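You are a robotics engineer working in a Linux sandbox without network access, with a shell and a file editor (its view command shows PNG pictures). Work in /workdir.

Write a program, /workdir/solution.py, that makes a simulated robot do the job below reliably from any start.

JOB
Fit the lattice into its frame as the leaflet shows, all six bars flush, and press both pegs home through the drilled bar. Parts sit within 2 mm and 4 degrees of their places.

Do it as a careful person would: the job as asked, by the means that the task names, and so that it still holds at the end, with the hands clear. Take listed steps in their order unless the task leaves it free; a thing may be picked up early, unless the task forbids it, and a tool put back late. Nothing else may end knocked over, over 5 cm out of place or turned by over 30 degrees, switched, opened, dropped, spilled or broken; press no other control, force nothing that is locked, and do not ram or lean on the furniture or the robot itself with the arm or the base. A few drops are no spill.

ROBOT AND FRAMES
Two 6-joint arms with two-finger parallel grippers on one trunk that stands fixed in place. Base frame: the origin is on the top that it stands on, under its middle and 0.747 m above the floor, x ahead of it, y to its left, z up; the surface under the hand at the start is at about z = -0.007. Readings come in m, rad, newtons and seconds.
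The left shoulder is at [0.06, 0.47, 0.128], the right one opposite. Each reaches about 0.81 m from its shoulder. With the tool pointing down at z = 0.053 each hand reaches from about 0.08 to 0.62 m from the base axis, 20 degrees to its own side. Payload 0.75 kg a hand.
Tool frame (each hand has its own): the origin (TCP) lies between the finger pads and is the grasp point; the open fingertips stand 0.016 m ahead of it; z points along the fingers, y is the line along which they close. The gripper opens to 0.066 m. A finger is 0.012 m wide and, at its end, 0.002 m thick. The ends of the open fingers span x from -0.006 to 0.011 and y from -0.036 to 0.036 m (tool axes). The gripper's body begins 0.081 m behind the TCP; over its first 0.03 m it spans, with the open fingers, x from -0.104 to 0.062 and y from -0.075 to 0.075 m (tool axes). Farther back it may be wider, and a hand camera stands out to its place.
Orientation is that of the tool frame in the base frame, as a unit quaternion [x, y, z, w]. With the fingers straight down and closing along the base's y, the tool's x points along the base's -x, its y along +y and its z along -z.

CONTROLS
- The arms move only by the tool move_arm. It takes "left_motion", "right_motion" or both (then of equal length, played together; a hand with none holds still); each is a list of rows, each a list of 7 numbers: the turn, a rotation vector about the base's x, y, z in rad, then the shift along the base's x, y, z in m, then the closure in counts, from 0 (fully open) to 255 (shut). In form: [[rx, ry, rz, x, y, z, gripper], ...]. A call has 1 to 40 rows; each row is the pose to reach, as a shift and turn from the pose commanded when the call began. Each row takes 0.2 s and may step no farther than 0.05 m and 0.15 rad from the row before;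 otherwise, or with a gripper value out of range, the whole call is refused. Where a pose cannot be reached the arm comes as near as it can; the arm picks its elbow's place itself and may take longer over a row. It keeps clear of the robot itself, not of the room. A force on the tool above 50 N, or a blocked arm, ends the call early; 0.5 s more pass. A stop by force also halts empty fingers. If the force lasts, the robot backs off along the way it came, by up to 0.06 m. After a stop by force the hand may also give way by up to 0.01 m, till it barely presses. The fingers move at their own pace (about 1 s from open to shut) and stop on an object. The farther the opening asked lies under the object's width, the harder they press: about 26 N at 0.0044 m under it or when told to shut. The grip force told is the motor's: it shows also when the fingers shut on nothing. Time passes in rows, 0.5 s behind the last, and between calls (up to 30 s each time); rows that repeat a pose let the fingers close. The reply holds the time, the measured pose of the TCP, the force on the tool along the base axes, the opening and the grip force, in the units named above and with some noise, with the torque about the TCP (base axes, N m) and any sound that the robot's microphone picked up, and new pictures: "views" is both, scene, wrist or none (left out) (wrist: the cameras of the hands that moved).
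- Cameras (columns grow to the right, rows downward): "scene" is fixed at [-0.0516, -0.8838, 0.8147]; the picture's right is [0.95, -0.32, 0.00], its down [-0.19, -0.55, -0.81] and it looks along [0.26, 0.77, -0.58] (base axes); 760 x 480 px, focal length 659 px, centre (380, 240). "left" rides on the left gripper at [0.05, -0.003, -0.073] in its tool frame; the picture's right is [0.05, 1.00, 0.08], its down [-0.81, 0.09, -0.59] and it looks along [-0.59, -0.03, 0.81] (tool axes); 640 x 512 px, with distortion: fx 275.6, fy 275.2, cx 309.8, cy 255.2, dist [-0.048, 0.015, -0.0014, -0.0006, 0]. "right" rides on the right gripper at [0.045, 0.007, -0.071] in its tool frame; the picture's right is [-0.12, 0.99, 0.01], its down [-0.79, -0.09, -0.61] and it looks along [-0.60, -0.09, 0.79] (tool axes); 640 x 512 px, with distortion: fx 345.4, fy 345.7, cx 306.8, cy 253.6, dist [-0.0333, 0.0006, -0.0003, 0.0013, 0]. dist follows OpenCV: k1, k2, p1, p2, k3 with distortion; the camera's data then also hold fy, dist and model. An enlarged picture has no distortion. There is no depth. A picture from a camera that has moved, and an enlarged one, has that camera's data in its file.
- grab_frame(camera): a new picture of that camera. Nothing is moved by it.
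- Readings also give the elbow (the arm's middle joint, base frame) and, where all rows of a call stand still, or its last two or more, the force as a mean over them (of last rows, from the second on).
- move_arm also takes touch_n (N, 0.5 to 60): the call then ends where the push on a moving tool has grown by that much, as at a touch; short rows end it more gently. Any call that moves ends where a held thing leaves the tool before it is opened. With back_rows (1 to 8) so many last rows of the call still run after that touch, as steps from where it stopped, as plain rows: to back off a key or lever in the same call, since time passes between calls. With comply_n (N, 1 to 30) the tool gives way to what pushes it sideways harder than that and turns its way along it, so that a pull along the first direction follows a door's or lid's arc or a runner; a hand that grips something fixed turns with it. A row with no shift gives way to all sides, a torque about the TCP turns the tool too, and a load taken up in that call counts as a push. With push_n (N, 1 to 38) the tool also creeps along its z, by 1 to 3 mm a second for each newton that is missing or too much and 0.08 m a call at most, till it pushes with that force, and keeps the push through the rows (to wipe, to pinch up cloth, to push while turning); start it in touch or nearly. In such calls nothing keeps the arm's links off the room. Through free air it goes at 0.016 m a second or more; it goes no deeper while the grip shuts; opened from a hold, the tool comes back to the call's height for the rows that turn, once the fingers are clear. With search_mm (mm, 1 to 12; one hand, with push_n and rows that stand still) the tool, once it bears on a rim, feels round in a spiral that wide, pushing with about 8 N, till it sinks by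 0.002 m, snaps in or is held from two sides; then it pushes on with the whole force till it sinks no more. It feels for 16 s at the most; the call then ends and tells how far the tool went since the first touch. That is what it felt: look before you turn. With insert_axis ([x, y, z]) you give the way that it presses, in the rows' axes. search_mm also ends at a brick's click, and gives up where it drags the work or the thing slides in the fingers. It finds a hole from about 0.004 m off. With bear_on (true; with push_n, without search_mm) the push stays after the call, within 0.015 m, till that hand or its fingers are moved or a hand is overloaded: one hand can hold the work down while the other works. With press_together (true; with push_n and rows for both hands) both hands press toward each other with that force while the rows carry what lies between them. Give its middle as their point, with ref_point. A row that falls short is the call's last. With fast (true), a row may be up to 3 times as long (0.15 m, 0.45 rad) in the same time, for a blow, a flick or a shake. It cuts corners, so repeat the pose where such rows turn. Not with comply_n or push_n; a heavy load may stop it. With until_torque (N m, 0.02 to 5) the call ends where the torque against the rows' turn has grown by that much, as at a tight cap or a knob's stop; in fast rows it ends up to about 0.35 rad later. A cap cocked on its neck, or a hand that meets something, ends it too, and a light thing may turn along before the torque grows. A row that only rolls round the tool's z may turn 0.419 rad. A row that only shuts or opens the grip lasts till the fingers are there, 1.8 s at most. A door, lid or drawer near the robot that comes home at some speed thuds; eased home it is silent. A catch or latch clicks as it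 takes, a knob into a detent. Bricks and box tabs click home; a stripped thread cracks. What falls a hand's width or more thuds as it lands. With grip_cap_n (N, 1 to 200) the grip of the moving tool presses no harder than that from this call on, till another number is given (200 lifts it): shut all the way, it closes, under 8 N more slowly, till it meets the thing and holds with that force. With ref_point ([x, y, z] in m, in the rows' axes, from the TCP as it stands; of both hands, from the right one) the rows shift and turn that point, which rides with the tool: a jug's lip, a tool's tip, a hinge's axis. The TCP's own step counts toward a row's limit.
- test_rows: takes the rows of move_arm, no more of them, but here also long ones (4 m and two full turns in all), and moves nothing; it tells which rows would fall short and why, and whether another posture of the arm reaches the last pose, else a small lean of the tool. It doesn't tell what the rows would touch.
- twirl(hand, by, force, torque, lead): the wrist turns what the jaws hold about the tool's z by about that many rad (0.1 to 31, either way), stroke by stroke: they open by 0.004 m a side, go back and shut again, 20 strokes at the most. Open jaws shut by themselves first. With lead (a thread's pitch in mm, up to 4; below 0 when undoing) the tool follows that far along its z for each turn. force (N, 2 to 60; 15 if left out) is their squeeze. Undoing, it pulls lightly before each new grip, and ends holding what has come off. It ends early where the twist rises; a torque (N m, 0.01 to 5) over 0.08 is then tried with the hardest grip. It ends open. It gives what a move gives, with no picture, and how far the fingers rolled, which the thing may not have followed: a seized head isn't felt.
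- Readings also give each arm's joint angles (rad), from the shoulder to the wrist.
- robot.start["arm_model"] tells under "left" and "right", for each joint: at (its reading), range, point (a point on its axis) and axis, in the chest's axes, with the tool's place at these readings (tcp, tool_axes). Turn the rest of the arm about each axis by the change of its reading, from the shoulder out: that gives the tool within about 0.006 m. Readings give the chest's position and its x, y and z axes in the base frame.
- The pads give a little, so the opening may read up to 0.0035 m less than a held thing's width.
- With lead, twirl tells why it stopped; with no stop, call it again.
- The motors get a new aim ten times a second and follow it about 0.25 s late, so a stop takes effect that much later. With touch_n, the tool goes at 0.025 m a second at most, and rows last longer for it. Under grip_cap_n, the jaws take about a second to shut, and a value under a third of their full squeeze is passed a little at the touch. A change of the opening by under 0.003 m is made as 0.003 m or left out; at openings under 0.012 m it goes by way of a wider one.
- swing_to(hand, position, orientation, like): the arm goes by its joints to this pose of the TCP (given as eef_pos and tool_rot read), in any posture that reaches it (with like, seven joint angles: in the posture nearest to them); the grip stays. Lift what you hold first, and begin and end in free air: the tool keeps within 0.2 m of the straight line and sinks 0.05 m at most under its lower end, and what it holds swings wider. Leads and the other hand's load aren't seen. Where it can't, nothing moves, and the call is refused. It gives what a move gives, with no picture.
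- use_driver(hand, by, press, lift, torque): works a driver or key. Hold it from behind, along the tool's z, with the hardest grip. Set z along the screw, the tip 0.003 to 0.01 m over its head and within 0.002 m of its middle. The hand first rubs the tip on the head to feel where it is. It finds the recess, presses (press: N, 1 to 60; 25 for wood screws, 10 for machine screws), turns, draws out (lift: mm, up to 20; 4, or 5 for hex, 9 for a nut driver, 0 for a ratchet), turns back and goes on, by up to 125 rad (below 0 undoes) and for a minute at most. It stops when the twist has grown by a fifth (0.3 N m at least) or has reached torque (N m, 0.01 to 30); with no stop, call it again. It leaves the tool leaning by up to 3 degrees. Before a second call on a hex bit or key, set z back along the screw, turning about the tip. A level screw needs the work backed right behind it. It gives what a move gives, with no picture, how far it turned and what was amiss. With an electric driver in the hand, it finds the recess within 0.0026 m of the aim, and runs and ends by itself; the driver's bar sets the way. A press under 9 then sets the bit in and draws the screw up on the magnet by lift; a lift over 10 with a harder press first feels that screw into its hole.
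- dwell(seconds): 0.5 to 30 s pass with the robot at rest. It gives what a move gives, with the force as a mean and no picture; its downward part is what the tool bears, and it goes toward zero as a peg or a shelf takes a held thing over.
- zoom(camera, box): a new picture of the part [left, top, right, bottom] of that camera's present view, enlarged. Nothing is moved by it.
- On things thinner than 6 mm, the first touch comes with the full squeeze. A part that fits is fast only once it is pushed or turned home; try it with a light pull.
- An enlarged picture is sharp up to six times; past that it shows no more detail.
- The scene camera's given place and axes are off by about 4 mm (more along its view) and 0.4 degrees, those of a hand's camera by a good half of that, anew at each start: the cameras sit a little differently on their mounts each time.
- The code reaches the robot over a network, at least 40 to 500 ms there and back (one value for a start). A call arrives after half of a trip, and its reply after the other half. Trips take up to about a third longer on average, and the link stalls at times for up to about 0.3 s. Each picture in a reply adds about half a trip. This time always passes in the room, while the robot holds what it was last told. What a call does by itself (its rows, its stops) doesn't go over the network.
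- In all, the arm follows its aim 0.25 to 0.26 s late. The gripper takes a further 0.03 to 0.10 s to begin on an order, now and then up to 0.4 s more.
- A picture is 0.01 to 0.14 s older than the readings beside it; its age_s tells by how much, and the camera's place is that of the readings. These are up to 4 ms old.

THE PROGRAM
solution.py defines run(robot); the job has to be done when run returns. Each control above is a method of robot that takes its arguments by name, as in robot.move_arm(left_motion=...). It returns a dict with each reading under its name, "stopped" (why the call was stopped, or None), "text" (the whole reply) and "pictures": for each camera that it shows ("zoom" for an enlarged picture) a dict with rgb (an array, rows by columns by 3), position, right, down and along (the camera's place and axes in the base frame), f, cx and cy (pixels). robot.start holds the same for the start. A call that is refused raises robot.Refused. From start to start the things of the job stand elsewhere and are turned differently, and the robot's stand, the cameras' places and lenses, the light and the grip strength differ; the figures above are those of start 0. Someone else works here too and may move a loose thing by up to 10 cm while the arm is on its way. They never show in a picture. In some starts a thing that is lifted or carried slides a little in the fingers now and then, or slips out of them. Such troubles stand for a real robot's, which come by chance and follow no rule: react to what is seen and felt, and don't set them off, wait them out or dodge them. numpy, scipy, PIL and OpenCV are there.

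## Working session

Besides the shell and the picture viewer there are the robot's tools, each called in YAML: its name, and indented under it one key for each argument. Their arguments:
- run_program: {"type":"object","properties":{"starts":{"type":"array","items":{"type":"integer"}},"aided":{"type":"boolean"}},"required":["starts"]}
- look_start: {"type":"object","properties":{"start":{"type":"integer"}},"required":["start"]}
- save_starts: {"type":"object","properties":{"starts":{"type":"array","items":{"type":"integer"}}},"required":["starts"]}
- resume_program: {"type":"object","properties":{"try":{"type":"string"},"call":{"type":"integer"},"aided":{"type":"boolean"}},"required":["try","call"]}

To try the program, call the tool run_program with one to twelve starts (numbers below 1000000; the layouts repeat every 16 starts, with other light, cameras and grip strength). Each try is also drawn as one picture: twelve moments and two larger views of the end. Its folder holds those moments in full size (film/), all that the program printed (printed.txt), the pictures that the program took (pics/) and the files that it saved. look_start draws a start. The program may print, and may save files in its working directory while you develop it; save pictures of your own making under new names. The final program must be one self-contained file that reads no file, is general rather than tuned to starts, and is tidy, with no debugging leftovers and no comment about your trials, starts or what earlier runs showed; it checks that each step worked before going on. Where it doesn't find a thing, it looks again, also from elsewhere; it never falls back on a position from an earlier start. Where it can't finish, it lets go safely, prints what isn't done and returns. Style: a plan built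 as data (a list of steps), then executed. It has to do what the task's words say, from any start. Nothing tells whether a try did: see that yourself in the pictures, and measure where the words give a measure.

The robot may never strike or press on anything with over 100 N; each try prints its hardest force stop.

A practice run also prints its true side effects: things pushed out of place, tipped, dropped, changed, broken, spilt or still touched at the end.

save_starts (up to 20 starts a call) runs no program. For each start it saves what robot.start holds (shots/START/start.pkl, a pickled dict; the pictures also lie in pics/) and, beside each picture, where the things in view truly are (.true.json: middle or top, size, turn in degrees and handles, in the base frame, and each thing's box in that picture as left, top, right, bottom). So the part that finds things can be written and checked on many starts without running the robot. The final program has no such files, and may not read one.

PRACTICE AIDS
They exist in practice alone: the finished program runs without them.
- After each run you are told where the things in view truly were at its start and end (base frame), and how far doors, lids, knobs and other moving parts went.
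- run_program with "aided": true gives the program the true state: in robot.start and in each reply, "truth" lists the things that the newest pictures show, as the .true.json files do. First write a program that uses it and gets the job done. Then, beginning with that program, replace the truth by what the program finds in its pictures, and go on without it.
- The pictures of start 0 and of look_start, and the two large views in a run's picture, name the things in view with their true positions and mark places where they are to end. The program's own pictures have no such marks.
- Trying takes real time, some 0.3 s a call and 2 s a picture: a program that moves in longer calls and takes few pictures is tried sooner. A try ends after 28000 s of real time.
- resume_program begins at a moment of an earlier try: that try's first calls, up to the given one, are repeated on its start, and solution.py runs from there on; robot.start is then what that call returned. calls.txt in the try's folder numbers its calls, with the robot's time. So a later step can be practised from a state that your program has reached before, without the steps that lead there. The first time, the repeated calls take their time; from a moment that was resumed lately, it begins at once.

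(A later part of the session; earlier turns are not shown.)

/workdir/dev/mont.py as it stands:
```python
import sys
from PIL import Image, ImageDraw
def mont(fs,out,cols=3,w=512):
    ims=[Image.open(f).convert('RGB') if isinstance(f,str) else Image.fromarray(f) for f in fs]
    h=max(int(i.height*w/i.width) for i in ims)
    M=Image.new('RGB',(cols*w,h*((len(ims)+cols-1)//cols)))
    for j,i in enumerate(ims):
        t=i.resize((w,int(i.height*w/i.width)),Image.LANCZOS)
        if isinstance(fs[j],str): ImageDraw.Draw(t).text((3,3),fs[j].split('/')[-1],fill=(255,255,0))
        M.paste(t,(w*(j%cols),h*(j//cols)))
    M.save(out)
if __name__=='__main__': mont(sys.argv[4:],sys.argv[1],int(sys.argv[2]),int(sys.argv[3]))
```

```bash
cd /workdir && cat src/e_job*
```

```text
# ---------------------------------------------------------------- the work

CARRY_HEIGHT = 0.066
LEANS = np.radians([-16, -8, 0, 8, 16, 23, 30, 36])
ENDS = (np.eye(4), flat(0, 0, 0, np.pi))
PLAY_ALONG = dict.fromkeys(NAMES, 0.004) | {'brown': 0.0001, 'drilled': 0.0001}  # only notches show a shift along a bar
IN_HAND = {kind: (play, 0.001, 0.002, 0.002, 0.06, 0.006) for kind, play in PLAY_ALONG.items()}
IN_HAND['peg'] = (0.0015, 0.0015, 0.002, 0.04, 0.03, 0.001)
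SEATED = 0.0065  # an end of a held bar that stands no higher than this is in its notch
SLIPS = sorted(itertools.product(range(-1, 5), range(-5, 6)), key=lambda slip: abs(slip[0]) + abs(slip[1]))
PAD, PAD_TIP = np.array([[0.002, 0, 0.008], [0.002, 0, 0.016]])  # where a bar and a peg are held, in the tool's frame
Load = namedtuple('Load', 'arm kind source hold')
HAND_OUTLINE = np.array([[x, s * y, z] for s in (-1, 0, 1) for x, y, z in (
    (0, 0.036, 0.016), (0.035, 0.082, -0.08), (-0.035, 0.082, -0.08), (0, 0.082, -0.08), (0.064, 0.012, -0.07),
    (-0.104, 0.025, -0.1), (-0.104, 0.025, -0.15), (0.035, 0.035, -0.22), (-0.035, 0.035, -0.22))])


class Job:
    """The steps of the job. Each raises Trouble where its check fails."""

    def __init__(self, robot):
        self.arms = [Arm(robot, 'left'), Arm(robot, 'right')]
        self.bench = self.load = None
        self.out, self.looks = list(self.arms), 0

    # ---- getting about

    def ahead(self):
        """The frame's pose, turned so that its x axis points away from the robot."""
        return flat(*self.bench.frame[:3, 3], wrap(yaw_of(self.bench.frame), np.pi / 2))

    def crowding(self, arm, T, leaflet=True):
        """A cost for the hand coming near its arm's foot, the mast, or the leaflet that leans behind the frame."""
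        points = apply(T, HAND_OUTLINE)
        x, y, z = points.T
        room = [(points - arm.shoulder) @ unit((T[:3, 3] - arm.shoulder) * [1, 1, 0]) - 0.05 + (z > 0.18),
                np.hypot(x + 0.25 * np.maximum(z - 0.08, 0), y) - np.interp(z, (0.05, 0.12), (0.05, 0.025))]
        if leaflet:
            x, y, z = apply(inv(self.ahead()), points).T
            room.append(np.maximum.reduce([self.bench.side / 2 + 0.04 + 0.45 * z - x, np.abs(y) - 0.3, z - 0.27]))
        return (max(0, 0.04 - np.min(room)) / 0.015) ** 2

    def travel(self, arm, goal, look=False):
        """Takes the hand to a goal, high over the parts and crossing on the robot's side."""
        here, way = arm.tool, []
        z = max(0.12, min(here[2, 3], goal[2, 3]))
        if here[2, 3] < z - 0.01 and norm(gap(goal, here)[:2]) > 0.05:
            way.append(shifted(here, -here[:3, 2] * (z - here[2, 3])))
        if abs(goal[1, 3] - here[1, 3]) > 0.15 and goal[0, 3] > max(here[0, 3], 0.25) + 0.05:
            way.append(pose(goal[:3, :3], [max(here[0, 3], 0.25), goal[1, 3], max(z, goal[2, 3])]))
        return arm.go(*way, goal, look=look)

    def engage(self, arm):
        """Parks every arm but this one."""
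        for other in self.out:
            if other is not arm:
                self.travel(other, pose(hand_turn(-0.5 * other.sign), [0.26, 0.44 * other.sign, 0.24]))
        self.out = [arm] if arm else []

    def viewpoint(self, arm, target, distance, yaw):
        """A comfortable pose from which the camera looks down on the target."""
        def option(lean):
            x, y, _ = unit((target - arm.shoulder) * [1, 1, 0])
            R = turn(np.array([y, -x, 0]) * lean) @ hand_turn(yaw, -0.35)
            return pose(R, target - R @ apply(arm.lens, distance * unit(np.array([0, -0.15, 1]))))
        return option(min(np.arange(0.1, 0.8, 0.05), key=lambda lean: arm.strain(option(lean)) + 3 * lean))

    def look_at(self, arm, T, yaw, distance=0.29):
        self.engage(arm)
        arm.jaws = FULL_OPENING
        return self.travel(arm, self.viewpoint(arm, T[:3, 3], distance, yaw), look=True)

    # ---- looking

    def scan(self, arm):
        """Pictures of this arm's half of the table, from the outside inward, each time from a new line."""
        self.engage(arm)
        arm.jaws = FULL_OPENING
        dx, dy = ((0, 0), (0.035, -0.04), (-0.025, 0.04))[self.looks % 3]
        stations = [pose(hand_turn(-arm.sign * np.pi / 2, lean), [0.27 + dx, arm.sign * (y + dy * (lean == 0)), 0.3])
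                    for y, lean in ((0.62, 0), (0.48, 0), (0.35, 0), (0.22, 0), (0.13, 0.15))]
        return [self.travel(arm, T, look=True) for T in stations]

    def survey(self):
        """Finds the frame, calibrates both arms on it and finds the parts."""
        overview, sightings, frame = [], [], None
        for arm in self.arms:
            views = self.scan(arm)
            overview += views
            fits = [(view, *spot_frame(view)) for view in views[2:]]
            best = max((found for _, found, _ in fits), key=merit)
            if frame is None and best.support < 0.8:
                raise Trouble('the frame is not seen')
            frame = flat(*best.pose[:2, 3], 0.005, yaw_of(best.pose)) if frame is None else frame
            for yaw, distance in ((2.2, 0.3), (1.5, 0.27), (0.8, 0.34), (0.1, 0.3)):
                view = arm.go(self.viewpoint(arm, frame[:3, 3], distance, -arm.sign * yaw), look=True)
                fits.append((view, *spot_frame(view)))
            say('sightings', np.round([f[1].support for f in fits], 2))
            fits = [(view, found, side) for view, found, side in fits if found.support > 0.8]
            if len(fits) < 4:
                raise Trouble(f'the {arm.name} camera does not see the frame well')
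            for view, found, side in fits:
                quarters = np.round((yaw_of(frame) - yaw_of(found.pose)) / (np.pi / 2))
                seen = inv(view.pose) @ found.pose @ flat(0, 0, 0, quarters * np.pi / 2)
                sightings.append((view, pose(seen[:3, :3], seen[:3, 3] / side), found.cov))
        frame, side = calibrate(self.arms, sightings, frame, 0.24)
        close = [view for view, _, _ in sightings]
        for view in overview + close:
            view.pose = view.arm.camera(view.joints)[0]
        say('side', round(side, 4), [(a.bias, a.mount) for a in self.arms], frame)
        self.bench = Bench(frame, side, close)
        self.bench.take_stock(overview)

    # ---- taking and leaving

    def grasp(self, arm, kind, T, hold):
        """Goes down on a part from close above and grips it. Gives the hold as it turned out."""
        arm.go(T @ hold @ flat(0, 0, -0.018), step=0.006)
        for near_enough in (0.003, 0.004, 0.005):
            arm.go(T @ hold, step=0.006)
            say('grasp', gap(arm.tool, T @ hold) * 1e3)
            if norm(gap(arm.tool, T @ hold)[:3]) < near_enough:
                break
        else:
            raise Trouble(f'the hand does not get to the {NAMES[kind]}')
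        arm.grip(0)
        if abs(arm.opening + 0.001 - 2 * self.bench.shapes[kind].half[1]) > 0.0035:
            raise Trouble(f'the hand has no proper grip on the {NAMES[kind]}')
        x, _, z = apply(inv(T), arm.tool[:3, 3])
        return pose(hold[:3, :3], [x, 0, z])

    def in_hand(self, others=(), enough=0.92):
        """The tool's pose on the held part, from the arm's latest picture.

        The part may have slid or pivoted: ever larger slips are tried, till one has enough support.
        """
        arm, kind, _, hold = self.load
        reach, pad = (0.003, PAD_TIP) if kind == 'peg' else (0.006, PAD)
        best, best_rating = None, -1
        for slide, pivot in SLIPS:
            guess = arm.tool @ about(pad, [0, 0.08 * pivot, 0]) @ inv(hold) @ flat(0, 0, 0.004 * slide)
            found = fit(self.bench.shapes[kind], guess, [arm.view], IN_HAND[kind], others, reach, tinted=False)
            rating = found.support * (1 - 2 * (abs(slide) + abs(pivot)) / max(found.count, 1))
            if rating > best_rating:
                best, best_rating = found, rating
            if best.support > enough:
                break
        say('held', best, arm.tool @ inv(hold))
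        if best_rating < 0.55 or arm.opening < 0.003:
            raise Trouble(f'the {NAMES[kind]} is not seen in the hand')
        self.load = self.load._replace(hold=inv(best.pose) @ arm.tool)
        return self.load.hold

    def let_go(self, arm):
        arm.go(raised(arm.tool, 0.0005), touching=True)
        arm.grip(min(arm.opening + 0.011, FULL_OPENING))
        arm.go(raised(arm.tool, 0.04), step=0.01)

    def put_down(self, T):
        arm, _, _, hold = self.load
        here = arm.tool @ inv(hold)
        arm.go(flat(*here[:2, 3], T[2, 3] + CARRY_HEIGHT, yaw_of(here)) @ hold, step=0.01, touching=True)
        arm.go(*[S @ hold for S in self.bar_route(T, here)[-2::-1]], step=0.02)
        for z in (0.035, 0.02, 0.013):
            arm.go(arm.steer(raised(T, z) @ hold, T[:3, 3]), step=0.005)
        arm.go(arm.steer(T @ hold, T[:3, 3]), step=0.003, push=2)
        self.let_go(arm)

    # ---- bars

    def bar_hold(self, lean):
        """The tool's pose on a bar: near its middle, but clear of the bar that crosses there."""
        bench = self.bench
        return pose(hand_turn(0, lean), [-0.085 * bench.side - 0.012 * np.sin(lean), 0, bench.height / 2 + 0.001])

    def bar_route(self, A, B):
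        """A bar's poses between two places: drawn back from the leaflet, and round the arm's foot."""
        ahead, half = self.ahead(), self.bench.side / 2
        A, B = raised(A, CARRY_HEIGHT), raised(B, CARRY_HEIGHT)
        x, y, _ = A[:3, 3]
        lane = min(x, ahead[0, 3] - 0.01 - max(0, np.tan(yaw_of(ahead)) * (y - ahead[1, 3])))
        by_foot = abs(y) > 0.37
        lane = max(lane, 0.16 + half) if by_foot else lane
        along = A[:3, 0] / A[0, 0] if abs(A[0, 0]) > 0.8 else np.array([1.0, 0, 0])
        back = shifted(A, along * (lane - x))
        return [A, back] + [shifted(back, [0, np.sign(y) * 0.36 - back[1, 3], 0])] * int(by_foot) + [B]

    def plan_bar(self, T, goal):
        """The easiest way to take a bar from T to the goal: (cost, arm, hold, T, goal), ends chosen."""
        options = []
        for arm, lean, a, b in itertools.product(self.arms, LEANS, ENDS, ENDS):
            hold = self.bar_hold(lean)
            first, last = T @ a @ hold, goal @ b @ hold
            cost = 3 * lean ** 2 + abs(lean) + 0.3 * abs(sum(arm.bearings(first)) - sum(arm.bearings(last)))
            cost += max(arm.strain(S @ hold) for S in self.bar_route(T @ a, goal @ b))
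            cost += self.crowding(arm, last) + 2 * self.crowding(arm, first, leaflet=False)
            options.append((cost, arm, hold, T @ a, goal @ b))
        return cheapest(options)

    def approach_bar(self, arm, kind, T, hold):
        """Measures a bar from above, then from just over its grip. Gives its pose."""
        def checked(found):
            say('bar', found, T)
            if merit(found) < 0.75 or norm(gap(found.pose, T)[:3]) > 0.03:
                raise Trouble(f'the {NAMES[kind]} is not where it was')
            return found.pose if spread is PROPPED else flat(*found.pose[:3, 3], yaw_of(found.pose))

        bench, shape = self.bench, self.bench.shapes[kind]
        spread, others = PROPPED if bench.is_propped(T) else ON_TABLE, bench.surroundings(T)
        for _ in range(2):
            whole = self.look_at(arm, T, yaw_of(T @ hold))
            T = checked(fit_along(shape, T, [whole], spread, others, STRAY))
            seen = bench.sort_of(T, [whole]) if kind in BARS else kind
            if seen != kind:
                bench.mistaken.append(Part(seen, T))
                raise Trouble(f'that is not a {NAMES[kind]}')
            arm.jaws = 2 * shape.half[1] + 0.014
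            close = arm.go(T @ hold @ flat(0, 0, -0.038), step=0.02, look=True)
            T = checked(fit(shape, T, [close], (PLAY_ALONG[kind], *spread[1:]), others, tinted=False))
            if not bench.seems_shifted(kind, T, close):
                break
        return T

    def pick_bar(self, arm, kind, T, hold):
        """Grips a bar and lifts it. Gives its pose and the hold."""
        T = self.approach_bar(arm, kind, T, hold)
        self.load = Load(arm, kind, T, self.grasp(arm, kind, T, hold))
        self.bench.take(T)
        arm.go(raised(T, 0.03) @ self.load.hold, step=0.01)
        return T, self.load.hold

    def push_bar(self, arm, stages):
        """Takes the hand through these poses and pushes the bar down. Gives the bar's pose as then seen."""
        arm.go(*stages, step=0.002, push=9, look=True)
        T = arm.tool @ inv(self.in_hand([(self.bench.panel(), self.bench.frame)]))
        say('ends', self.bench.proud(T) * 1e3)
        return T

    def sweep_bar(self, arm, T, seat):
        """With one end of the bar in, slides the other to and fro on its rail, so that it finds its notch."""
        level = self.bench.frame @ seat
        level = level @ flat(apply(inv(level), T[:3, 3])[0], 0, 0)
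        pivot = min(self.bench.ends(T), key=lambda end: end[2])
        say('sweep')
        swings = [about(pivot, [0, 0, angle]) for angle in (0, 0.04, -0.04, 0)]
        return self.push_bar(arm, [swing @ level @ self.load.hold for swing in swings])

    def seat_bar(self, arm, kind, seat):
        """Lowers one end into its notch, slides its shoulder against the rail and lets the other end down."""
        def tipped(end, pitch, slide, z):
            corner = np.array([end * (0.5 - LAP) * bench.side, 0, -height / 2])
            return bench.frame @ seat @ flat(end * slide, 0, z) @ about(corner, [0, end * pitch, 0]) @ hold

        def cost(end):
            drift = end * (bench.frame[:3, 3] - bench.origin) @ (bench.frame @ seat)[:3, 0]
            return min(arm.strain(tipped(end, pitch, 0, height)), 9) + 60 * drift + 2 * tried.count(end)

        bench, height, tried, first_hold = self.bench, self.bench.height, [], self.load.hold
        pitch, slide = (0.12, 0.003) if kind == 'pale' else (0.2, 0.0045)
        for _ in range(6):
            hold = self.in_hand()
            bench.follow_frame(arm.view, [(bench.shapes[kind], arm.tool @ inv(hold))])
            end, low = min((-1, 1), key=cost), height / 2 - 0.007
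            arm.go(tipped(end, pitch, -slide, height + 0.014), step=0.008)
            for z in (0.007, 0.004, 0.003, 0.002):
                over = tipped(end, pitch, -slide, height + z)
                trim = arm.steer(over, (over @ inv(hold))[:3, 3]) @ inv(over)
                arm.go(trim @ over, step=0.003)
                aside = apply(inv(bench.frame @ seat), bench.ends(arm.tool @ inv(hold)))[:, 1]
                say('over', end, aside * 1e3, gap(arm.tool, over) * 1e3)
                if z < 0.005 and np.abs(aside).max() < 0.0005:
                    break
            stages = [(pitch, -slide, low), (0.62 * pitch, 0.7 * slide, low - 0.0005),
                      (0, slide, low - 0.0015), (0, slide, 0)]
            T = self.push_bar(arm, [trim @ tipped(end, *stage) for stage in stages])
            if bench.proud(T).min() < SEATED < bench.proud(T).max():
< truncated lines 279-312 >
...)]))
        if cost == np.inf:
            raise Trouble(f'the {NAMES[kind]} is out of reach')
        T, hold = self.pick_bar(arm, kind, T, hold)
        arm.go(*[S @ hold for S in self.bar_route(T, goal)], step=0.02, look=True)
        return goal

    def effort(self, arm, T):
        return arm.strain(T) + self.crowding(arm, T)

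    def meeting_place(self, grips):
        """Where two hands best hold a bar together. grips are their (arm, hold) pairs."""
        options, yaws, rolls = [], np.radians([55, 90, 125]), np.radians([-55, -35, 35, 55])
        for x, y, yaw, roll in itertools.product((0.21, 0.25, 0.29), (-0.06, 0, 0.06), yaws, rolls):
            T = flat(x, y, 0.15, grips[0][0].sign * yaw) @ pose(turn([roll, 0, 0]))
            if all((T @ hold)[2, 2] < -0.3 for _, hold in grips):
                options.append((sum(self.effort(arm, T @ hold @ flat(0, 0, -back))
                                    for arm, hold in grips for back in (0, 0.09)), T))
        cost, T = cheapest(options)
        say('meet', round(cost, 2), T[:3, 3], np.degrees(Rotation.from_matrix(T[:3, :3]).as_euler('xyz')))
        if cost == np.inf:
            raise Trouble('the hands cannot meet')
        return T

    def take_over(self, taker, kind, T, hold):
        """Takes the bar that the other hand holds at T."""
        giver, shape = self.load.arm, self.bench.shapes[kind]
        self.out, taker.jaws = [giver, taker], 0.045
        try:
            for distance, spread in ((0.09, (0.004, 0.008, 0.008, 0.02, 0.06, 0.06)), (0.04, (0.001, *PROPPED[1:]))):
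                view = taker.go(T @ hold @ flat(0, 0, -distance), look=True)
                found = max((fit(shape, T @ flat(0, y, 0), [view], spread, reach=0.008, tinted=False)
                             for y in (0, -0.006, 0.006)), key=merit)
                say('bar', found, T)
                if merit(found) < 0.6:
                    raise Trouble(f'the {NAMES[kind]} is not seen in the other hand')
                T = found.pose
            self.load = Load(taker, kind, raised(self.load.source, 0.004), self.grasp(taker, kind, T, hold))
        finally:
            idle = giver if self.load.arm is taker else taker
            idle.grip(0.045)
            idle.go(idle.tool @ flat(0, 0, -0.08), step=0.015)
            self.engage(self.load.arm)

    def fetch_toppled_bar(self, kind, T, goal):
        """Like fetch_bar, for a bar that lies on its side: it is passed to the other hand the right way up."""
        bench, picks, fits = self.bench, [], []
        for arm, lean, end in itertools.product(self.arms, LEANS[LEANS > 0.2], ENDS):
            hold = end @ pose(hand_turn(0, lean), [-0.17 * bench.side, 0, WIDTH * bench.side / 2 + 0.005])
            picks.append((self.effort(arm, T @ hold) + lean, arm, hold, end))
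            hold = self.bar_hold(lean)
            fits.append((self.effort(arm, goal @ end @ hold) + lean, arm, hold, goal @ end))
        first, giver, grip, end = cheapest(picks)
        second, taker, hold, goal = cheapest(option for option in fits if option[1] is not giver)
        say('plan', 'toppled', giver.name, round(first + second, 2), np.degrees(np.arcsin(hold[0, 2])).round())
        if first + second == np.inf:
            raise Trouble(f'the {NAMES[TOPPLED + kind]} is out of reach')
        upright = pose(turn([-np.pi / 2, 0, 0])) @ end @ ENDS[1]
        meeting = self.meeting_place([(giver, inv(upright) @ grip), (taker, hold)])
        T, grip = self.pick_bar(giver, TOPPLED + kind, T, grip)
        way = self.bar_route(T, meeting)[:-1]
        giver.go(*[S @ grip for S in way + [raised(way[-1], 0.05), meeting @ inv(upright)]], step=0.02, look=True)
        self.take_over(taker, kind, giver.tool @ inv(self.in_hand()) @ upright, hold)
        taker.go(*[raised(goal, z) @ self.load.hold for z in (2 * CARRY_HEIGHT, CARRY_HEIGHT)], step=0.02, look=True)
        return goal

    def fit_bar(self, kind, count):
        """Fits a bar of this kind, so that count of them are in. Fallen bars come first, then the leftmost."""
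        bench = self.bench
        if bench.count(kind) >= count:
            return
        state, T = max(bench.stock(kind), key=lambda p: p.pose[1, 3] + 2 * (p.kind != kind or bench.is_propped(p.pose)))
        side, fetch = (1, self.fetch_bar) if state == kind else (-np.sign(T[1, 3]), self.fetch_toppled_bar)
        place = max(bench.open_places(kind), key=lambda p: side * bench.goal(p)[1, 3])
        goal = fetch(kind, T, bench.goal(place))
        arm = self.load.arm
        self.seat_bar(arm, kind, inv(bench.frame) @ goal)
        self.let_go(arm)
        if not any(bench.confirm(place, self.look_at(arm, bench.frame, -arm.sign * yaw)) for yaw in (1.4, 0.5, 2.2)):
            raise Trouble(f'the {NAMES[kind]} is not flush')

    # ---- pegs

    def peg_hold(self, lean):
        """The tool's pose on a peg: so near its top that the fingertips still clear the bar when it is home."""
        return pose(hand_turn(0, lean), [0, 0, self.bench.shapes['peg'].half[2] - 0.004]) @ flat(-0.002, 0, -0.015)

    def turn_round(self, arm, T, hold):
        """A peg can be held from any side: (cost, T turned to the easiest side)."""
        bearing = np.arctan2(*(T[:3, 3] - arm.shoulder)[1::-1])
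        ways = [(flat(*T[:3, 3], bearing + a), a) for a in np.radians(np.arange(-135, 136, 15))]
        return cheapest((arm.strain(raised(S, 0.03) @ hold) + self.crowding(arm, S @ hold) + 0.1 * a * a, S)
                        for S, a in ways)

    def plan_peg(self, T, goal):
        options = []
        for arm, lean in itertools.product(self.arms, np.radians([2, 10, 18, 26, 33, 40])):
            hold = self.peg_hold(lean)
            (one, first), (two, last) = self.turn_round(arm, T, hold), self.turn_round(arm, goal, hold)
            options.append((one + two + 3 * (lean - 0.2) ** 2, arm, hold, first, last))
        return cheapest(options)

    def pick_peg(self, arm, T, hold):
        """Measures a peg in its block, twice, and draws it out. Gives its pose and the hold."""
        def checked(block, view):
            say('block', block, bench.block[0][1])
            guess = bench.move_block(block.pose) @ T
            peg = bench.fit_peg(guess, view, block.pose, reach=0.002, tinted=False)
            say('peg', peg, guess)
            if block.support < 0.7 or view is not whole and peg.support < 0.55:
                raise Trouble('the peg is not where it was')
            return flat(*peg.pose[:3, 3], yaw_of(T))

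        bench, shape = self.bench, self.bench.shapes['block']
        whole = self.look_at(arm, bench.block[0][1], yaw_of(T), 0.2)
        T = checked(fit_along(shape, bench.block[0][1], [whole], ON_TABLE), whole)
        arm.jaws = 0.022
        close = arm.go(T @ hold @ flat(0, 0, -0.03), step=0.02, look=True)
        T = checked(fit(shape, bench.block[0][1], [close], ON_TABLE, tinted=False), close)
        self.load = Load(arm, 'peg', T, self.grasp(arm, 'peg', T, hold))
        bench.take(T)
        arm.go(raised(T, 0.03) @ self.load.hold, step=0.005, touching=True)
        return T, self.load.hold

    def enter_hole(self, arm, seat):
        """Brings the held peg's foot over its hole and pushes it in till it is fast."""
        def foot():
            return apply(arm.tool @ inv(hold), [0, 0, -half]) - mouth

        bench, half = self.bench, self.bench.shapes['peg'].half[2]
        offsets = 0.0015 * np.array([(0, 0), (0, 0), (1, 0), (-1, 0), (0, 1), (0, -1), (2, 0), (-2, 0)])
        for misses, offset in enumerate(offsets):
            arm.go(raised(bench.frame @ seat, bench.height + 0.02) @ self.load.hold, step=0.005, look=True)
            hold = self.in_hand(enough=0.92 if misses else 0.6)
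            bench.follow_frame(arm.view)
            over = bench.frame @ seat @ flat(*offset, bench.height)
            mouth = apply(over, [0, 0, -half])
            for z in (0.008, 0.005, 0.003, 0.002, 0.0015, 0.001):
                arm.go(arm.steer(raised(over, z) @ hold, mouth), step=0.0015)
                say('over', foot() * 1e3)
                if z <= 0.003 and norm(foot()[:2]) < 0.0007:
                    break
            arm.go(arm.steer(raised(over, -0.008) @ hold, mouth), step=0.001, touching=True)
            say('in', foot() * 1e3, arm.force)
            if foot()[2] < -0.004:
                arm.go(arm.steer(raised(over, 0.006 - bench.height) @ hold, mouth), step=0.002, push=4)
                say('sunk', foot() * 1e3, arm.force)
                if foot()[2] < -0.01:
                    return arm.press(36, lambda: arm.heard_snap or foot()[2] < -bench.height - 0.004)
            arm.go(raised(arm.tool, 0.02), step=0.003, touching=True)
        raise Trouble('the peg does not go in')

    def set_peg(self, count):
        """Stands a peg in a hole of the drilled bar, so that count of them are in."""
        bench = self.bench
        if bench.count('peg') >= count:
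            return
        place = max(bench.open_places('peg'), key=lambda p: norm(bench.goal(p)[:3, 3] - self.arms[0].shoulder))
        cost, arm, hold, T, goal = cheapest(self.plan_peg(part.pose, bench.goal(place)) for part in bench.stock('peg'))
        say('plan', 'peg', arm.name, round(cost, 2), np.degrees(np.arccos(-hold[2, 2])).round(), np.degrees([yaw_of(T), yaw_of(goal)]))
        if cost == np.inf:
            raise Trouble('the peg is out of reach')
        T, hold = self.pick_peg(arm, T, hold)
        for listener in self.arms:
            listener.heard_snap = False
        seat = inv(bench.frame) @ goal
        bench.follow_frame(arm.go(raised(T, 0.05) @ hold, raised(goal, CARRY_HEIGHT) @ hold, step=0.02, look=True))
        self.in_hand(enough=0.6)
        self.enter_hole(arm, seat)
        self.let_go(arm)
        bench.filled.append(place)

    def press_peg(self, count):
        """Presses the latest peg with the shut fingertips, harder and harder, till it snaps home."""
        def snapped():
            return any(arm.heard_snap for arm in self.arms)

        self.set_peg(count)
        bench, place, options = self.bench, self.bench.filled[-1], []
        top = bench.shapes['peg'].half * [0, 0, 1]
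        for arm, lean in itertools.product(self.arms, LEANS):
            hold = pose(hand_turn(0, lean), top) @ flat(-0.002, 0, -SHUT_FINGERTIP)
            cost, T = self.turn_round(arm, bench.goal(place), hold)
            options.append((cost + 3 * abs(lean) + 0.4 * (arm not in self.out), arm, inv(bench.frame) @ T @ hold))
        cost, arm, home = cheapest(options)
        say('plan', 'press', arm.name, round(cost, 2), np.degrees(np.arccos(-home[2, 2])).round())
        self.engage(arm)
        arm.jaws = 0
        bench.follow_frame(self.travel(arm, raised(bench.frame @ home, 0.06), look=True))
        if bench.gapes(place, arm.view):
            bench.filled.remove(place)
            raise Trouble('the peg is no longer in its hole')
        off = bench.peg_top(place, arm.view) - apply(bench.goal(place), top)
        bench.follow_frame(arm.go(raised(bench.frame @ home, 0.03), step=0.01, look=True))
        T = bench.frame @ home
        for z in (0.012, 0.008, 0.005, 0.004, 0.003):
            arm.go(arm.steer(raised(shifted(T, off), z), T[:3, 3]), step=0.002)
            say('above', gap(arm.tool, shifted(T, off)) * 1e3)
            if z <= 0.005 and norm(gap(arm.tool, shifted(T, off))[:2]) < 0.001:
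                break
        with contextlib.suppress(Trouble):
            arm.go(arm.steer(shifted(T, off * [0.7, 0.7, 0]), T[:3, 3]), step=0.002, push=3)
            arm.press(44, lambda: snapped() or gap(arm.tool, T)[2] < -0.005)
            if snapped() and arm.force[2] < 18:
                arm.bear_down(6)
        rise = gap(arm.tool, T)[2]
        say('pressed', np.array([0, 0, rise]) * 1e3, arm.force, snapped())
        arm.go(raised(arm.tool, 0.04), step=0.008, touching=True)
        if not snapped() or rise > 0.0055:
            raise Trouble('the peg is not home')

    # ---- ending

    def inspect(self):
        """Looks the finished panel over."""
        arm = self.arms[self.looks % 2]
        self.bench.follow_frame(self.look_at(arm, self.bench.frame, -arm.sign * 1.4))
        for place in self.bench.filled:
            if place.kind != 'peg' and not self.bench.is_flush(place, arm.view):
                raise Trouble(f'a {NAMES[place.kind]} does not look flush')

    def free_hands(self):
        """Puts back what a hand holds, and lifts the hands clear."""
        if self.load and self.load.arm.holds():
            with contextlib.suppress(Trouble):
                self.put_down(self.load.source)
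        for arm in self.out:
            if arm.tool[2, 3] < 0.09:
                self.let_go(arm)

    def start_over(self):
        """Frees the hands and looks at the whole table again, twice if a bar is missing."""
        self.free_hands()
        for _ in range(2):
            self.looks += 1
            if self.bench:
                self.bench.take_stock([view for arm in self.arms for view in self.scan(arm)])
            if not (self.bench and self.bench.missing(BARS)):
                break

    def withdraw(self):
        self.free_hands()
        self.engage(None)


# ---------------------------------------------------------------- the plan

Step = namedtuple('Step', 'title action arguments', defaults=[()])
PLAN = [
    Step('find the frame and the parts', Job.survey),
    Step('fit the first pale bar', Job.fit_bar, ('pale', 1)),
    Step('fit the second pale bar', Job.fit_bar, ('pale', 2)),
    Step('fit the third pale bar', Job.fit_bar, ('pale', 3)),
    Step('fit the first brown bar', Job.fit_bar, ('brown', 1)),
    Step('fit the second brown bar', Job.fit_bar, ('brown', 2)),
    Step('fit the drilled bar', Job.fit_bar, ('drilled', 1)),
    Step('set the first peg', Job.set_peg, (1,)),
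    Step('press the first peg home', Job.press_peg, (1,)),
    Step('set the second peg', Job.set_peg, (2,)),
    Step('press the second peg home', Job.press_peg, (2,)),
    Step('check that all bars are flush', Job.inspect),
]
LAST_STEP = Step('take the hands away', Job.withdraw)
ATTEMPTS = 5


def carry_out(robot, job, step):
    """Tries a step till its checks pass. Tells whether they did."""
    for attempt in range(ATTEMPTS):
        try:
            if attempt and step is not LAST_STEP:
                job.start_over()
            step.action(job, *step.arguments)
            return True
        except (Trouble, robot.Refused) as trouble:
            say('TROUBLE', trouble)
            print(f'Trying to {step.title}: {trouble}')
    return False


def run(robot):
    job = Job(robot)
    left_over = list(itertools.dropwhile(lambda step: carry_out(robot, job, step), PLAN))
    if not carry_out(robot, job, LAST_STEP):
        left_over.append(LAST_STEP)
    say('NOT' if left_over else 'DONE')
    print('Not done: ' + '; '.join(step.title for step in left_over) if left_over else 'All steps are done.')
```

```bash
cd /workdir && sed -n 276,315p src/e_job*; grep -n -v '^ *$' runs/034_start25/trace.txt | sed -n 1,80p | cut -c1-220
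```

```text
                      (0, slide, low - 0.0015), (0, slide, 0)]
            T = self.push_bar(arm, [trim @ tipped(end, *stage) for stage in stages])
            if bench.proud(T).min() < SEATED < bench.proud(T).max():
                T = self.sweep_bar(arm, T, seat)
            if bench.proud(T).max() < SEATED:
                return
            tried.append(end)
            slide += 0.001
            if first_hold[2, 3] - self.load.hold[2, 3] > 0.005:
                say('regrasp')
                self.let_go(arm)
                self.load = self.load._replace(hold=self.grasp(arm, kind, T, first_hold))
            arm.go(raised(arm.tool, height), step=0.006, touching=True)
            arm.go(raised(bench.frame @ seat, CARRY_HEIGHT) @ self.load.hold, step=0.012, look=True)
        raise Trouble(f'the {NAMES[kind]} does not go in')

    def pass_on(self, kind, T, goal, direct):
        """Lays a bar down nearer to the frame, where another has lain, if that makes its way easier."""
        options = []
        for spot in self.bench.free_spots():
            first = self.plan_bar(T, spot)
            options.append((first[0] + self.plan_bar(spot, goal)[0], *first[1:]))
        cost, arm, hold, start, spot = cheapest(options or [[np.inf] * 5])
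        say('relay', round(direct, 1), round(cost, 1))
        if cost + 2 >= direct:
            return T
        self.pick_bar(arm, kind, start, hold)
        self.put_down(spot)
        self.bench.loose.append(Part(kind, spot))
        return spot

    def fetch_bar(self, kind, T, goal):
        """Picks an upright bar and carries it over its goal. Gives the goal, turned as the bar is."""
        cost, arm, hold, T, goal = self.plan_bar(T, goal)
        if cost > 5:
            cost, arm, hold, T, goal = self.plan_bar(self.pass_on(kind, T, goal, cost), goal)
        say('plan', kind, arm.name, round(cost, 2), np.degrees(np.arcsin(hold[0, 2])).round(), np.degrees([yaw_of(T), yaw_of(goal)]))
        if cost == np.inf:
            raise Trouble(f'the {NAMES[kind]} is out of reach')
        T, hold = self.pick_bar(arm, kind, T, hold)
1:10 sightings [0.95,0.88,0.95,0.92,0.92,0.94,0.95]
2:20 sightings [0.42,0.96,0.97,0.92,0.94,0.95,0.94]
3:20 side 0.2303
4:20 holes [0.05,1.29]
5:20 refound 0.96/1274 [-0.1,-0.3,-0.3,-0.3,0.7,-0.1]
6:20 candidate pale 1.25 [0.28,0.2,0.01] 0.16 [-0.04,0.05]
7:20 candidate pale 1.24 [0.24,0.3,0.01] 0.12 [0.38,0.04]
8:20 candidate pale 1.22 [0.37,-0.27,0.01] 0.24 [0.77,-0.07]
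9:20 candidate brown 1.3 [0.31,-0.19,0.] 0.31 [-0.92,-0.67]
10:20 holes 0.0
11:20 candidate brown 1.27 [0.32,0.27,0.01] 0.28 [-0.69,-0.47]
12:20 holes 1.04
13:20 candidate brown 1.24 [0.25,-0.14,0.] 0.38 [-1.32,-1.36]
14:20 holes 0.02
15:20 candidate block 1.21 [0.35,0.44,0.] [1.,1.]
16:20 candidate block 1.0 [0.52,-0.62,0.] [0.19,0.22]
17:20 candidate block 0.96 [0.52,-0.38,0.] [0.33,0.19]
18:22 bar 1.00/230 [0.9,-1.,0.4,0.1,-1.7,0.4]
19:23 bar 1.00/199 [-0.8,-0.1,0.7,0.1,0.9,0.3]
20:23 shifted -0.07
21:25 grasp [-1.4,0.1,-0.2,7.,-3.2,-4.4]
22:29 TROUBLE TEST DROP pale 11/21
23:44 refound 0.95/1323 [0.2,0.2,0.2,-0.8,-1.1,-0.2]
24:44 candidate pale 1.31 [0.26,0.18,0.01] 0.21 [-0.59,-0.64]
25:44 candidate pale 1.24 [0.28,0.21,0.01] 0.19 [-0.19,-0.35]
26:44 candidate pale 1.17 [0.36,-0.27,0.01] 0.24 [0.24,-0.31]
27:44 candidate brown 1.31 [0.31,-0.19,0.01] 0.31 [-0.64,-0.49]
28:44 holes 0.02
29:44 candidate brown 1.27 [0.32,0.27,0.] 0.28 [-1.24,-1.14]
30:44 holes 1.22
31:44 candidate brown 1.25 [0.25,-0.14,0.] 0.38 [-2.2,-2.5]
32:44 holes 0.01
33:44 candidate block 1.22 [0.35,0.44,0.] [1.,1.]
34:44 candidate block 1.03 [0.52,-0.63,-0.] [0.22,0.15]
35:44 candidate block 0.95 [0.32,0.21,0.] [0.19,0.22]
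36:44 plan pale left 0.2 0.0 [10.7,13.1]
37:46 bar 1.00/230 [0.7,-0.4,0.8,-0.2,-0.9,-0.3]
38:47 bar 1.00/201 [-1.3,0.2,-0.1,0.3,1.1,0.7]
39:47 shifted -0.05
40:49 grasp [0.6,-0.9,3.2,-0.3,-7.8,-2.9]
41:50 grasp [0.6,-1.,3.1,-0.3,-7.8,-0.9]
42:53 held 0.96/181 [-0.1,-0.,0.3,0.,6.5,11.5]
43:53 frame 0.95/160 [-0.9,0.5,0.2,0.7,0.2,-0.4]
44:55 over 1 [0.9,1.09] [-0.7,0.7,-1.2,7.5,-2.8,0.]
45:56 over 1 [-0.26,-0.09] [-0.1,-0.3,-0.,3.8,-5.3,0.5]
46:57 held 0.94/178 [0.2,-0.2,0.4,0.,-7.5,-7.5]
47:57 ends [-1.3,1.73]
48:61 frame 0.92/510 [1.2,-2.9,-0.,0.2,1.3,-3.8]
49:61 CHECK 1.00/199 [0.2,-0.1,0.3,0.1,3.6,-0.2]
50:61 plan pale left 0.19 0.0 [12.2,12.9]
51:62 bar 1.00/230 [-2.5,-1.5,0.7,-0.7,0.3,-7.7]
52:63 bar 1.00/200 [-1.1,-0.2,0.5,0.2,1.1,1.2]
53:63 shifted -0.06
54:65 grasp [2.5,-6.8,13.,-29.7,-15.2,0.5]
55:66 grasp [2.5,-6.7,13.,-29.7,-15.2,0.5]
56:67 grasp [2.7,-6.8,13.,-29.5,-17.2,-1.4]
57:67 TROUBLE the hand does not get to the pale bar
58:82 refound 0.95/1240 [0.1,-0.7,-0.7,-1.6,-1.8,0.]
59:82 candidate pale 1.26 [0.26,0.18,0.01] 0.22 [0.45,0.1]
60:82 candidate pale 1.2 [0.37,-0.27,0.01] 0.24 [1.3,0.62]
61:82 candidate brown 1.28 [0.31,-0.19,0.01] 0.31 [-0.4,-0.13]
62:82 holes 0.01
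63:82 candidate brown 1.26 [0.25,-0.14,0.] 0.38 [-0.83,-0.78]
64:82 holes 0.04
65:82 candidate brown 1.24 [0.32,0.27,0.01] 0.28 [0.11,0.06]
66:82 holes 1.23
67:82 candidate block 1.2 [0.35,0.44,0.] [1.,1.]
68:82 candidate block 1.0 [0.52,-0.62,0.] [0.15,0.41]
69:82 candidate block 0.95 [0.52,-0.38,0.] [0.38,0.3]
70:82 plan pale left 0.19 0.0 [12.3,12.9]
71:84 bar 1.00/230 [0.3,-0.9,0.4,-0.3,0.3,0.3]
72:85 bar 1.00/200 [-0.1,-0.,0.3,0.2,0.3,1.8]
73:85 shifted -0.07
74:87 grasp [3.5,-5.9,13.1,-25.3,-16.7,1.1]
75:88 grasp [3.6,-6.3,12.9,-29.,-19.3,1.4]
76:89 grasp [3.6,-6.3,12.9,-29.,-19.3,1.4]
77:89 TROUBLE the hand does not get to the pale bar
78:104 refound 0.94/2135 [-0.1,0.3,1.1,-0.4,-0.5,-0.1]
79:104 candidate pale 1.25 [0.26,0.18,0.01] 0.23 [-0.53,-0.85]
80:104 candidate pale 1.21 [0.37,-0.27,0.01] 0.24 [-0.05,-1.1]
```

```bash
cd /workdir && cat src/c_arm*; cat dev/show.py; cat dev/build.sh; cat dev/drop2.py
```

```text
# ---------------------------------------------------------------- the arms

JOINTS = [0, 1, 3, 4, 5, 6]
SAG = np.array([0, 0.014, 0.02, 0, -0.004, 0])  # where the soft joints rest, against their command
DRAG = np.array([0.004, 0.003, 0.008, 0.0015, 0.002, 0.003])  # how far friction holds them back
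DRAG_BY_REACH = np.array([0, 0.03, 0, 0, 0, 0])
STIFFNESS = np.array([170, 170, 160, 80, 80, 80])  # N m per rad
FULL_OPENING, HAND_LENGTH, SHUT_FINGERTIP = 0.066, 0.2, 0.0185
FINGER = np.array([(0.004, y, z) for y, z in (
    (0.002, 0.018), (0.006, 0.018), (0.036, -0.017), (0.062, -0.02), (0.062, -0.062), (0.004, -0.062))])
BETWEEN_FINGERS = np.array([(0.004, -1, -0.062), (0.004, 1, -0.062), (0.004, 1, 0.06), (0.004, -1, 0.06)])
EASY_REACH, FULL_REACH = 0.52, 0.597  # from the shoulder to the wrist


class Arm:
    """One arm: its calibrated kinematics, and moves that allow for its sag and friction."""

    def __init__(self, robot, name):
        self.robot, self.name, self.sign = robot, name, 1 if name == 'left' else -1
        start = robot.start
        model, chest = start['arm_model'][name], np.array(start['chest position'])
        self.rest, self.range, points, axes = [np.array(model[key], float)[JOINTS]
                                               for key in ('at', 'range', 'point', 'axis')]
        self.points, self.axes = points + chest, unit(axes)
        self.shoulder = self.points[1]
        self.tip = pose(Rotation.from_matrix(np.transpose(model['tool_axes'])).as_matrix(), model['tcp'] + chest)
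        self.bias, self.mount, self.sag = np.zeros(6), np.zeros(6), SAG.copy()
        self.lens = inv(self.read_pose(start)) @ View(start['pictures'][name]).pose
        self.jaws, self.heard_snap = FULL_OPENING, False
        self.note(start)
        self.command = self.forward(self.joints - SAG)[0]

    def read_pose(self, reply):
        return pose(Rotation.from_quat(reply[self.name + '_tool_rot']).as_matrix(), reply[self.name + '_eef_pos'])

    def note(self, reply):
        """Takes in the readings of a reply, and its picture if it has one."""
        picture = reply.get('pictures', {}).get(self.name)
        self.view = View(picture) if picture else None
        read = self.view.pose @ inv(self.lens) if picture else self.read_pose(reply)
        self.joints = self.inverse(read, np.array(reply[self.name + '_joint angles'])[JOINTS])
        self.opening, self.force = reply[self.name + '_opening'], np.array(reply[self.name + '_ft_force'])
        self.heard_snap |= 'snap' in str(reply.get('heard'))
        if picture:
            half = self.opening / 2
            self.view.mask(apply(read, BETWEEN_FINGERS * [1, half + 0.002, 1]), False)
            for side in (-1, 1):
                self.view.mask(apply(read, (FINGER + [0, half, 0]) * [1, side, 1]), True)
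            self.view.arm, self.view.joints, self.view.pose = self, self.joints, self.camera(self.joints)[0]

    @property
    def tool(self):
        return self.forward(self.joints + self.bias)[0]

    def forward(self, joints):
        """The tool's pose at these joint angles, and how it moves with each."""
        R, t, axes, points = np.eye(3), np.zeros(3), [], []
        for axis, point, angle in zip(self.axes, self.points, joints - self.rest):
            axes.append(R @ axis)
            points.append(R @ point + t)
            R = R @ turn(axis * angle)
            t = points[-1] - R @ point
        T = pose(R, t) @ self.tip
        return T, np.hstack([np.cross(axes, T[:3, 3] - points), axes]).T

    def camera(self, joints):
        """The camera's true pose at these readings, and how it moves with bias and mount."""
        T, motion = self.forward(joints + self.bias)
        C = T @ nudged(self.lens, self.mount)
        motion[:3] += np.cross(motion[3:].T, C[:3, 3] - T[:3, 3]).T
        return C, np.hstack([motion, np.kron(np.eye(2), T[:3, :3])])

    def wrist(self, T):
        """From the shoulder to the wrist."""
        return T[:3, 3] - HAND_LENGTH * T[:3, 2] - self.shoulder

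    def bearings(self, T):
        """The way the arm points, and how far the hand is twisted against that."""
        x, y, _ = self.wrist(T)
        return np.arctan2(y, x), wrap(yaw_of(T) - np.arctan2(y, x))

    def inverse(self, T, joints=None):
        wrist = self.wrist(T)
        T = shifted(T, unit(wrist) * min(0, FULL_REACH + 0.006 - norm(wrist)))
        if joints is None:
            bearing, twist = self.bearings(T)
            bend = np.arccos(min(norm(wrist) / (FULL_REACH + 0.009), 0.98))
            slope, dip = np.arccos(unit(wrist)[2]), np.arctan2(T[:2, 2] @ unit(wrist[:2]), -T[2, 2])
            joints = np.array([-self.sign * bearing, slope - bend - 0.2, 2 * bend + 0.2, 0,
                               max(np.pi - dip - slope - bend, 0.4), self.sign * twist])
        for _ in range(25):
            reached, motion = self.forward(joints)
            step = np.linalg.solve(motion.T @ motion + 1e-6 * np.eye(6), motion.T @ gap(T, reached))
            joints = joints + step * 0.3 / max(np.abs(step).max(), 0.3)
            joints[2] = max(joints[2], 0.25)
            if np.abs(step).max() < 1e-3:
                break
        return joints

    def strain(self, T):
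        """How awkward a pose is for this arm; infinite where it is out of reach."""
        reach = norm(self.wrist(T))
        if reach > FULL_REACH or norm(self.wrist(T)[:2]) < 0.105:
            return np.inf
        joints = self.inverse(T)
        if joints[4] < 0.3 or (joints < self.range[:, 0] + 0.12).any() or (joints > self.range[:, 1] - 0.12).any():
            return np.inf
        return (max(0, reach - EASY_REACH) / 0.06) ** 3 + (joints[5] / 3) ** 2 + 4 * max(0, 0.8 - joints[4]) ** 2

    def line(self, A, B, step):
        """Poses on the straight way from A to B, the hand twisting the way that the wrist allows."""
        a, b = sum(self.bearings(A)), sum(self.bearings(B))
        lean = turn([0, 0, -a]) @ A[:3, :3]
        tilt = turn_of(turn([0, 0, -b]) @ B[:3, :3] @ lean.T)
        shift = B[:3, 3] - A[:3, 3]
        count = int(max(norm(shift), np.hypot(b - a, norm(tilt)) / 3.5) / step) + 1
        return [pose(turn([0, 0, a + (b - a) * s]) @ turn(tilt * s) @ lean, A[:3, 3] + shift * s)
                for s in np.arange(1, count + 1) / count]

    def play(self, commands, **options):
        """Sends commanded poses as rows, split so as to keep within the limits of a row and a call."""
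        commands = list(commands)
        closure = float(np.clip(255 * (1 - self.jaws / FULL_OPENING), 0, 255))
        while commands:
            rows, last = [], self.command
            while commands and len(rows) < 40 and norm(gap(last, self.command)[3:]) < 2.8:
                step = gap(commands[0], last)
                parts = np.ceil(max(norm(step[:3]) / 0.048, norm(step[3:]) / 0.13))
                last = nudged(last, step / parts) if parts > 1 else commands.pop(0)
                rows.append(np.roll(gap(last, self.command), 3).tolist() + [closure])
            reply = self.robot.move_arm(**{self.name + '_motion': rows}, **({} if commands else options))
            self.command = last
            self.note(reply)
            if reply['stopped']:
                self.sag, self.command = SAG.copy(), self.forward(self.joints - SAG)[0]
                raise Trouble(f"the {self.name} arm stopped: {reply['stopped']}")

    def go(self, *goals, step=0.03, touching=False, push=0, look=False):
        """Moves through true tool poses, then presses down with up to push newtons.

        In free air it learns the joints' sag from where they end.
        """
        joints = self.joints + self.bias
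        drag = DRAG + DRAG_BY_REACH * max(0, norm((goals[-1][:3, 3] - self.shoulder)[:2]) - 0.24)
        lead = np.clip((self.inverse(self.command, self.joints) - self.joints + self.sag) / drag, -1, 1)
        gain = 1 if norm(gap(goals[-1], self.tool)[:3]) > 0.012 else 0.6
        travel, commands = np.zeros(6), []
        for A, B in zip((self.tool,) + goals, goals):
            for T in self.line(A, B, step):
                change = self.inverse(T, joints) - joints
                joints = joints + change
                lead, travel = np.clip(lead + change / 0.001, -1, 1), np.clip(travel + change / 0.005, -1, 1)
                aim = joints - self.bias - self.sag + drag * lead
                commands.append(self.forward(aim)[0])
        give = -self.forward(joints)[1][2] / STIFFNESS
        commands += [self.forward(aim + give * force)[0] for force in np.arange(push, 0, -1.5)[::-1]]
        self.play(commands + commands[-1:] * (2 * look), **({'views': 'wrist'} if look else {}))
        if not (touching or push or self.force[2] > 14):
            lag = self.joints - aim
            sag = np.where(np.abs(travel) > 0.99, lag + drag * travel, np.clip(self.sag, lag - drag, lag + drag))
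            self.sag = self.sag + gain * (sag - self.sag)
            if np.abs(self.sag - SAG).max() > 0.15:
                self.sag, self.command = SAG.copy(), self.forward(self.joints - SAG)[0]
        return self.view

    def bear_down(self, force):
        """Presses down by this many newtons more."""
        aim, give = self.inverse(self.command, self.joints), -self.forward(self.joints)[1][2] / STIFFNESS
        self.play([self.forward(aim + give * force * share)[0] for share in (0.25, 0.5, 0.75, 1)])

    def press(self, force, done):
        """Bears down harder and harder, up to this force, till done() is true or the arm stops."""
        with contextlib.suppress(Trouble):
            for _ in range(force // 3 + 2):
                if done() or self.force[2] > force:
                    break
                self.bear_down(3)
                say('bear', round(self.tool[2, 3] * 1e3, 1), self.force)

    def steer(self, goal, point):
        """The goal, tilted about a point so that the fine wrist joints make the sideways correction."""
        error = (self.wrist(self.tool) - self.wrist(goal)) * [1, 1, 0]
        lever = self.wrist(goal) + self.shoulder - point
        tilt = np.clip(np.cross([0, 0, 1], error) / lever[2], -0.025, 0.025)
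        return about(point, tilt) @ goal

    def grip(self, opening):
        self.jaws = opening
        self.play([self.command] * 2)

    def holds(self):
        """Whether something keeps the fingers from shutting."""
        self.play([self.command] * 4)
        return self.jaws == 0 and self.opening > 0.003


def calibrate(arms, sightings, frame, side):
    """Finds the joints' and cameras' offsets, with the frame's pose and side, from sightings of it.

    A sighting holds a view, the frame's pose in that camera for a side of 1, and its covariance.
    """
    spread = np.r_[np.tile([0.03] * 6 + [0.003] * 3 + [0.004] * 3, 2), np.ones(5)]
    wobble = np.diag([0.0005 ** 2] * 3 + [0.002 ** 2] * 3)
    for _ in range(5):
        offsets = np.concatenate([np.r_[arm.bias, arm.mount] for arm in arms] + [np.zeros(5)])
        information, pull = np.diag(spread ** -2), -offsets / spread ** 2
        for view, seen, cov in sightings:
            camera, camera_motion = view.arm.camera(view.joints)
            T = camera @ pose(seen[:3, :3], seen[:3, 3] * side)
            ray, lever, motion = T[:3, 3] - camera[:3, 3], np.eye(6), np.zeros((6, 29))
            lever[:3, 3:] = np.cross(np.eye(3), ray).T
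            first = 12 * arms.index(view.arm)
            motion[:, first:first + 12] = lever @ camera_motion
            motion[[0, 1, 2, 5], [24, 25, 26, 27]] = -1
            motion[:3, 28] = ray
            error, weight = gap(T, frame), np.linalg.inv(cov + lever @ wobble @ lever.T)
            weight /= 1 + error @ weight @ error / 20
            information += motion.T @ weight @ motion
            pull -= motion.T @ weight @ error
        step = np.linalg.solve(information, pull)
        for arm, part in zip(arms, step[:24].reshape(2, 2, 6)):
            arm.bias, arm.mount = arm.bias + part[0], arm.mount + part[1]
        frame, side = nudged(frame, np.r_[step[24:27], 0, 0, step[27]]), side * (1 + step[28])
    return frame, side
from env import *
job,V=load(sys.argv[1]); L=job.L; calls=[int(x) for x in sys.argv[4:]]; ims=[]; kind='pale'
SH={k:make_shape(k,L) for k in ('frame','pale','brown','drilled','block','peg')}
for v in V:
    items=[]
    for n in v.notes:
        t=n['tag']
        if t in('bar','held','CHECK'): items.append((SH[kind],n['args'][0][0]))
        if t.lower() in('frame','block','peg') and isinstance(n['args'][0],tuple): items.append((SH[t.lower()],n['args'][0][0]))
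        if t=='plan': kind=n['args'][0] if n['args'][0] in SH else 'peg'
    if v.call in calls:
        Image.fromarray(overlay(v,items,2)).save(f'v/a{v.call}.png'); ims.append(f'v/a{v.call}.png')
os.system(f'python3 dev/mont.py v/m.png {sys.argv[2]} {sys.argv[3]} '+' '.join(ims))
cd /workdir; cat src/[a-z]_*.py $1 dev/log.py dev/wrap.py > solution.py; python3 -m py_compile solution.py

# practice only: lets one bar go on its way, to exercise the recovery
_fetch = Job.fetch_bar
def _dropping(self, kind, T, goal):
    if not hasattr(self, 'rng'):
        self.rng = np.random.default_rng(int(abs(self.arms[0].bias[0]) * 1e8)); self.which = self.rng.integers(5); self.nth = -1
    self.nth += 1
    if self.nth != self.which:
        return _fetch(self, kind, T, goal)
    cost, arm, hold, T, goal = self.plan_bar(T, goal)
    if cost > 5:
        cost, arm, hold, T, goal = self.plan_bar(self.pass_on(kind, T, goal, cost), goal)
    T, hold = self.pick_bar(arm, kind, T, hold)
    way = [S @ hold for S in self.bar_route(T, goal)]
    line = arm.line(way[-2], way[-1], 0.01)
    over = [i for i, S in enumerate(line) if (np.abs(apply(inv(self.bench.frame), np.linspace(*self.bench.ends(S @ inv(hold)), 20))[:, :2]).max(1) < self.bench.side / 2).any()]
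    i = int((0.25 + 0.75 * self.rng.random()) * over[0])
    arm.go(*way[:-1], line[i], step=0.02)
    arm.grip(0.03)
    raise Trouble('TEST DROP %s %d/%d' % (kind, i, len(line)))
Job.fetch_bar = _dropping
```

```bash
cd /workdir && PYTHONPATH=dev python3 dev/show.py runs/034_start25 2 760 62 63 && cat src/d_bench*
```

```text
Traceback (most recent call last):
  File "/workdir/dev/show.py", line 1, in <module>
    from env import *
  File "/workdir/dev/env.py", line 2, in <module>
    exec(''.join(open(f).read() for f in sorted(glob.glob('/workdir/src/[a-z]_*.py'))+['/workdir/dev/log.py','/workdir/dev/wrap.py']))
    ~~~~^^^^^^^^^^^^^^^^^^^^^^^^^^^^^^^^^^^^^^^^^^^^^^^^^^^^^^^^^^^^^^^^^^^^^^^^^^^^^^^^^^^^^^^^^^^^^^^^^^^^^^^^^^^^^^^^^^^^^^^^^^^^^^
  File "<string>", line 10, in <module>
ModuleNotFoundError: No module named 'cv2'
```

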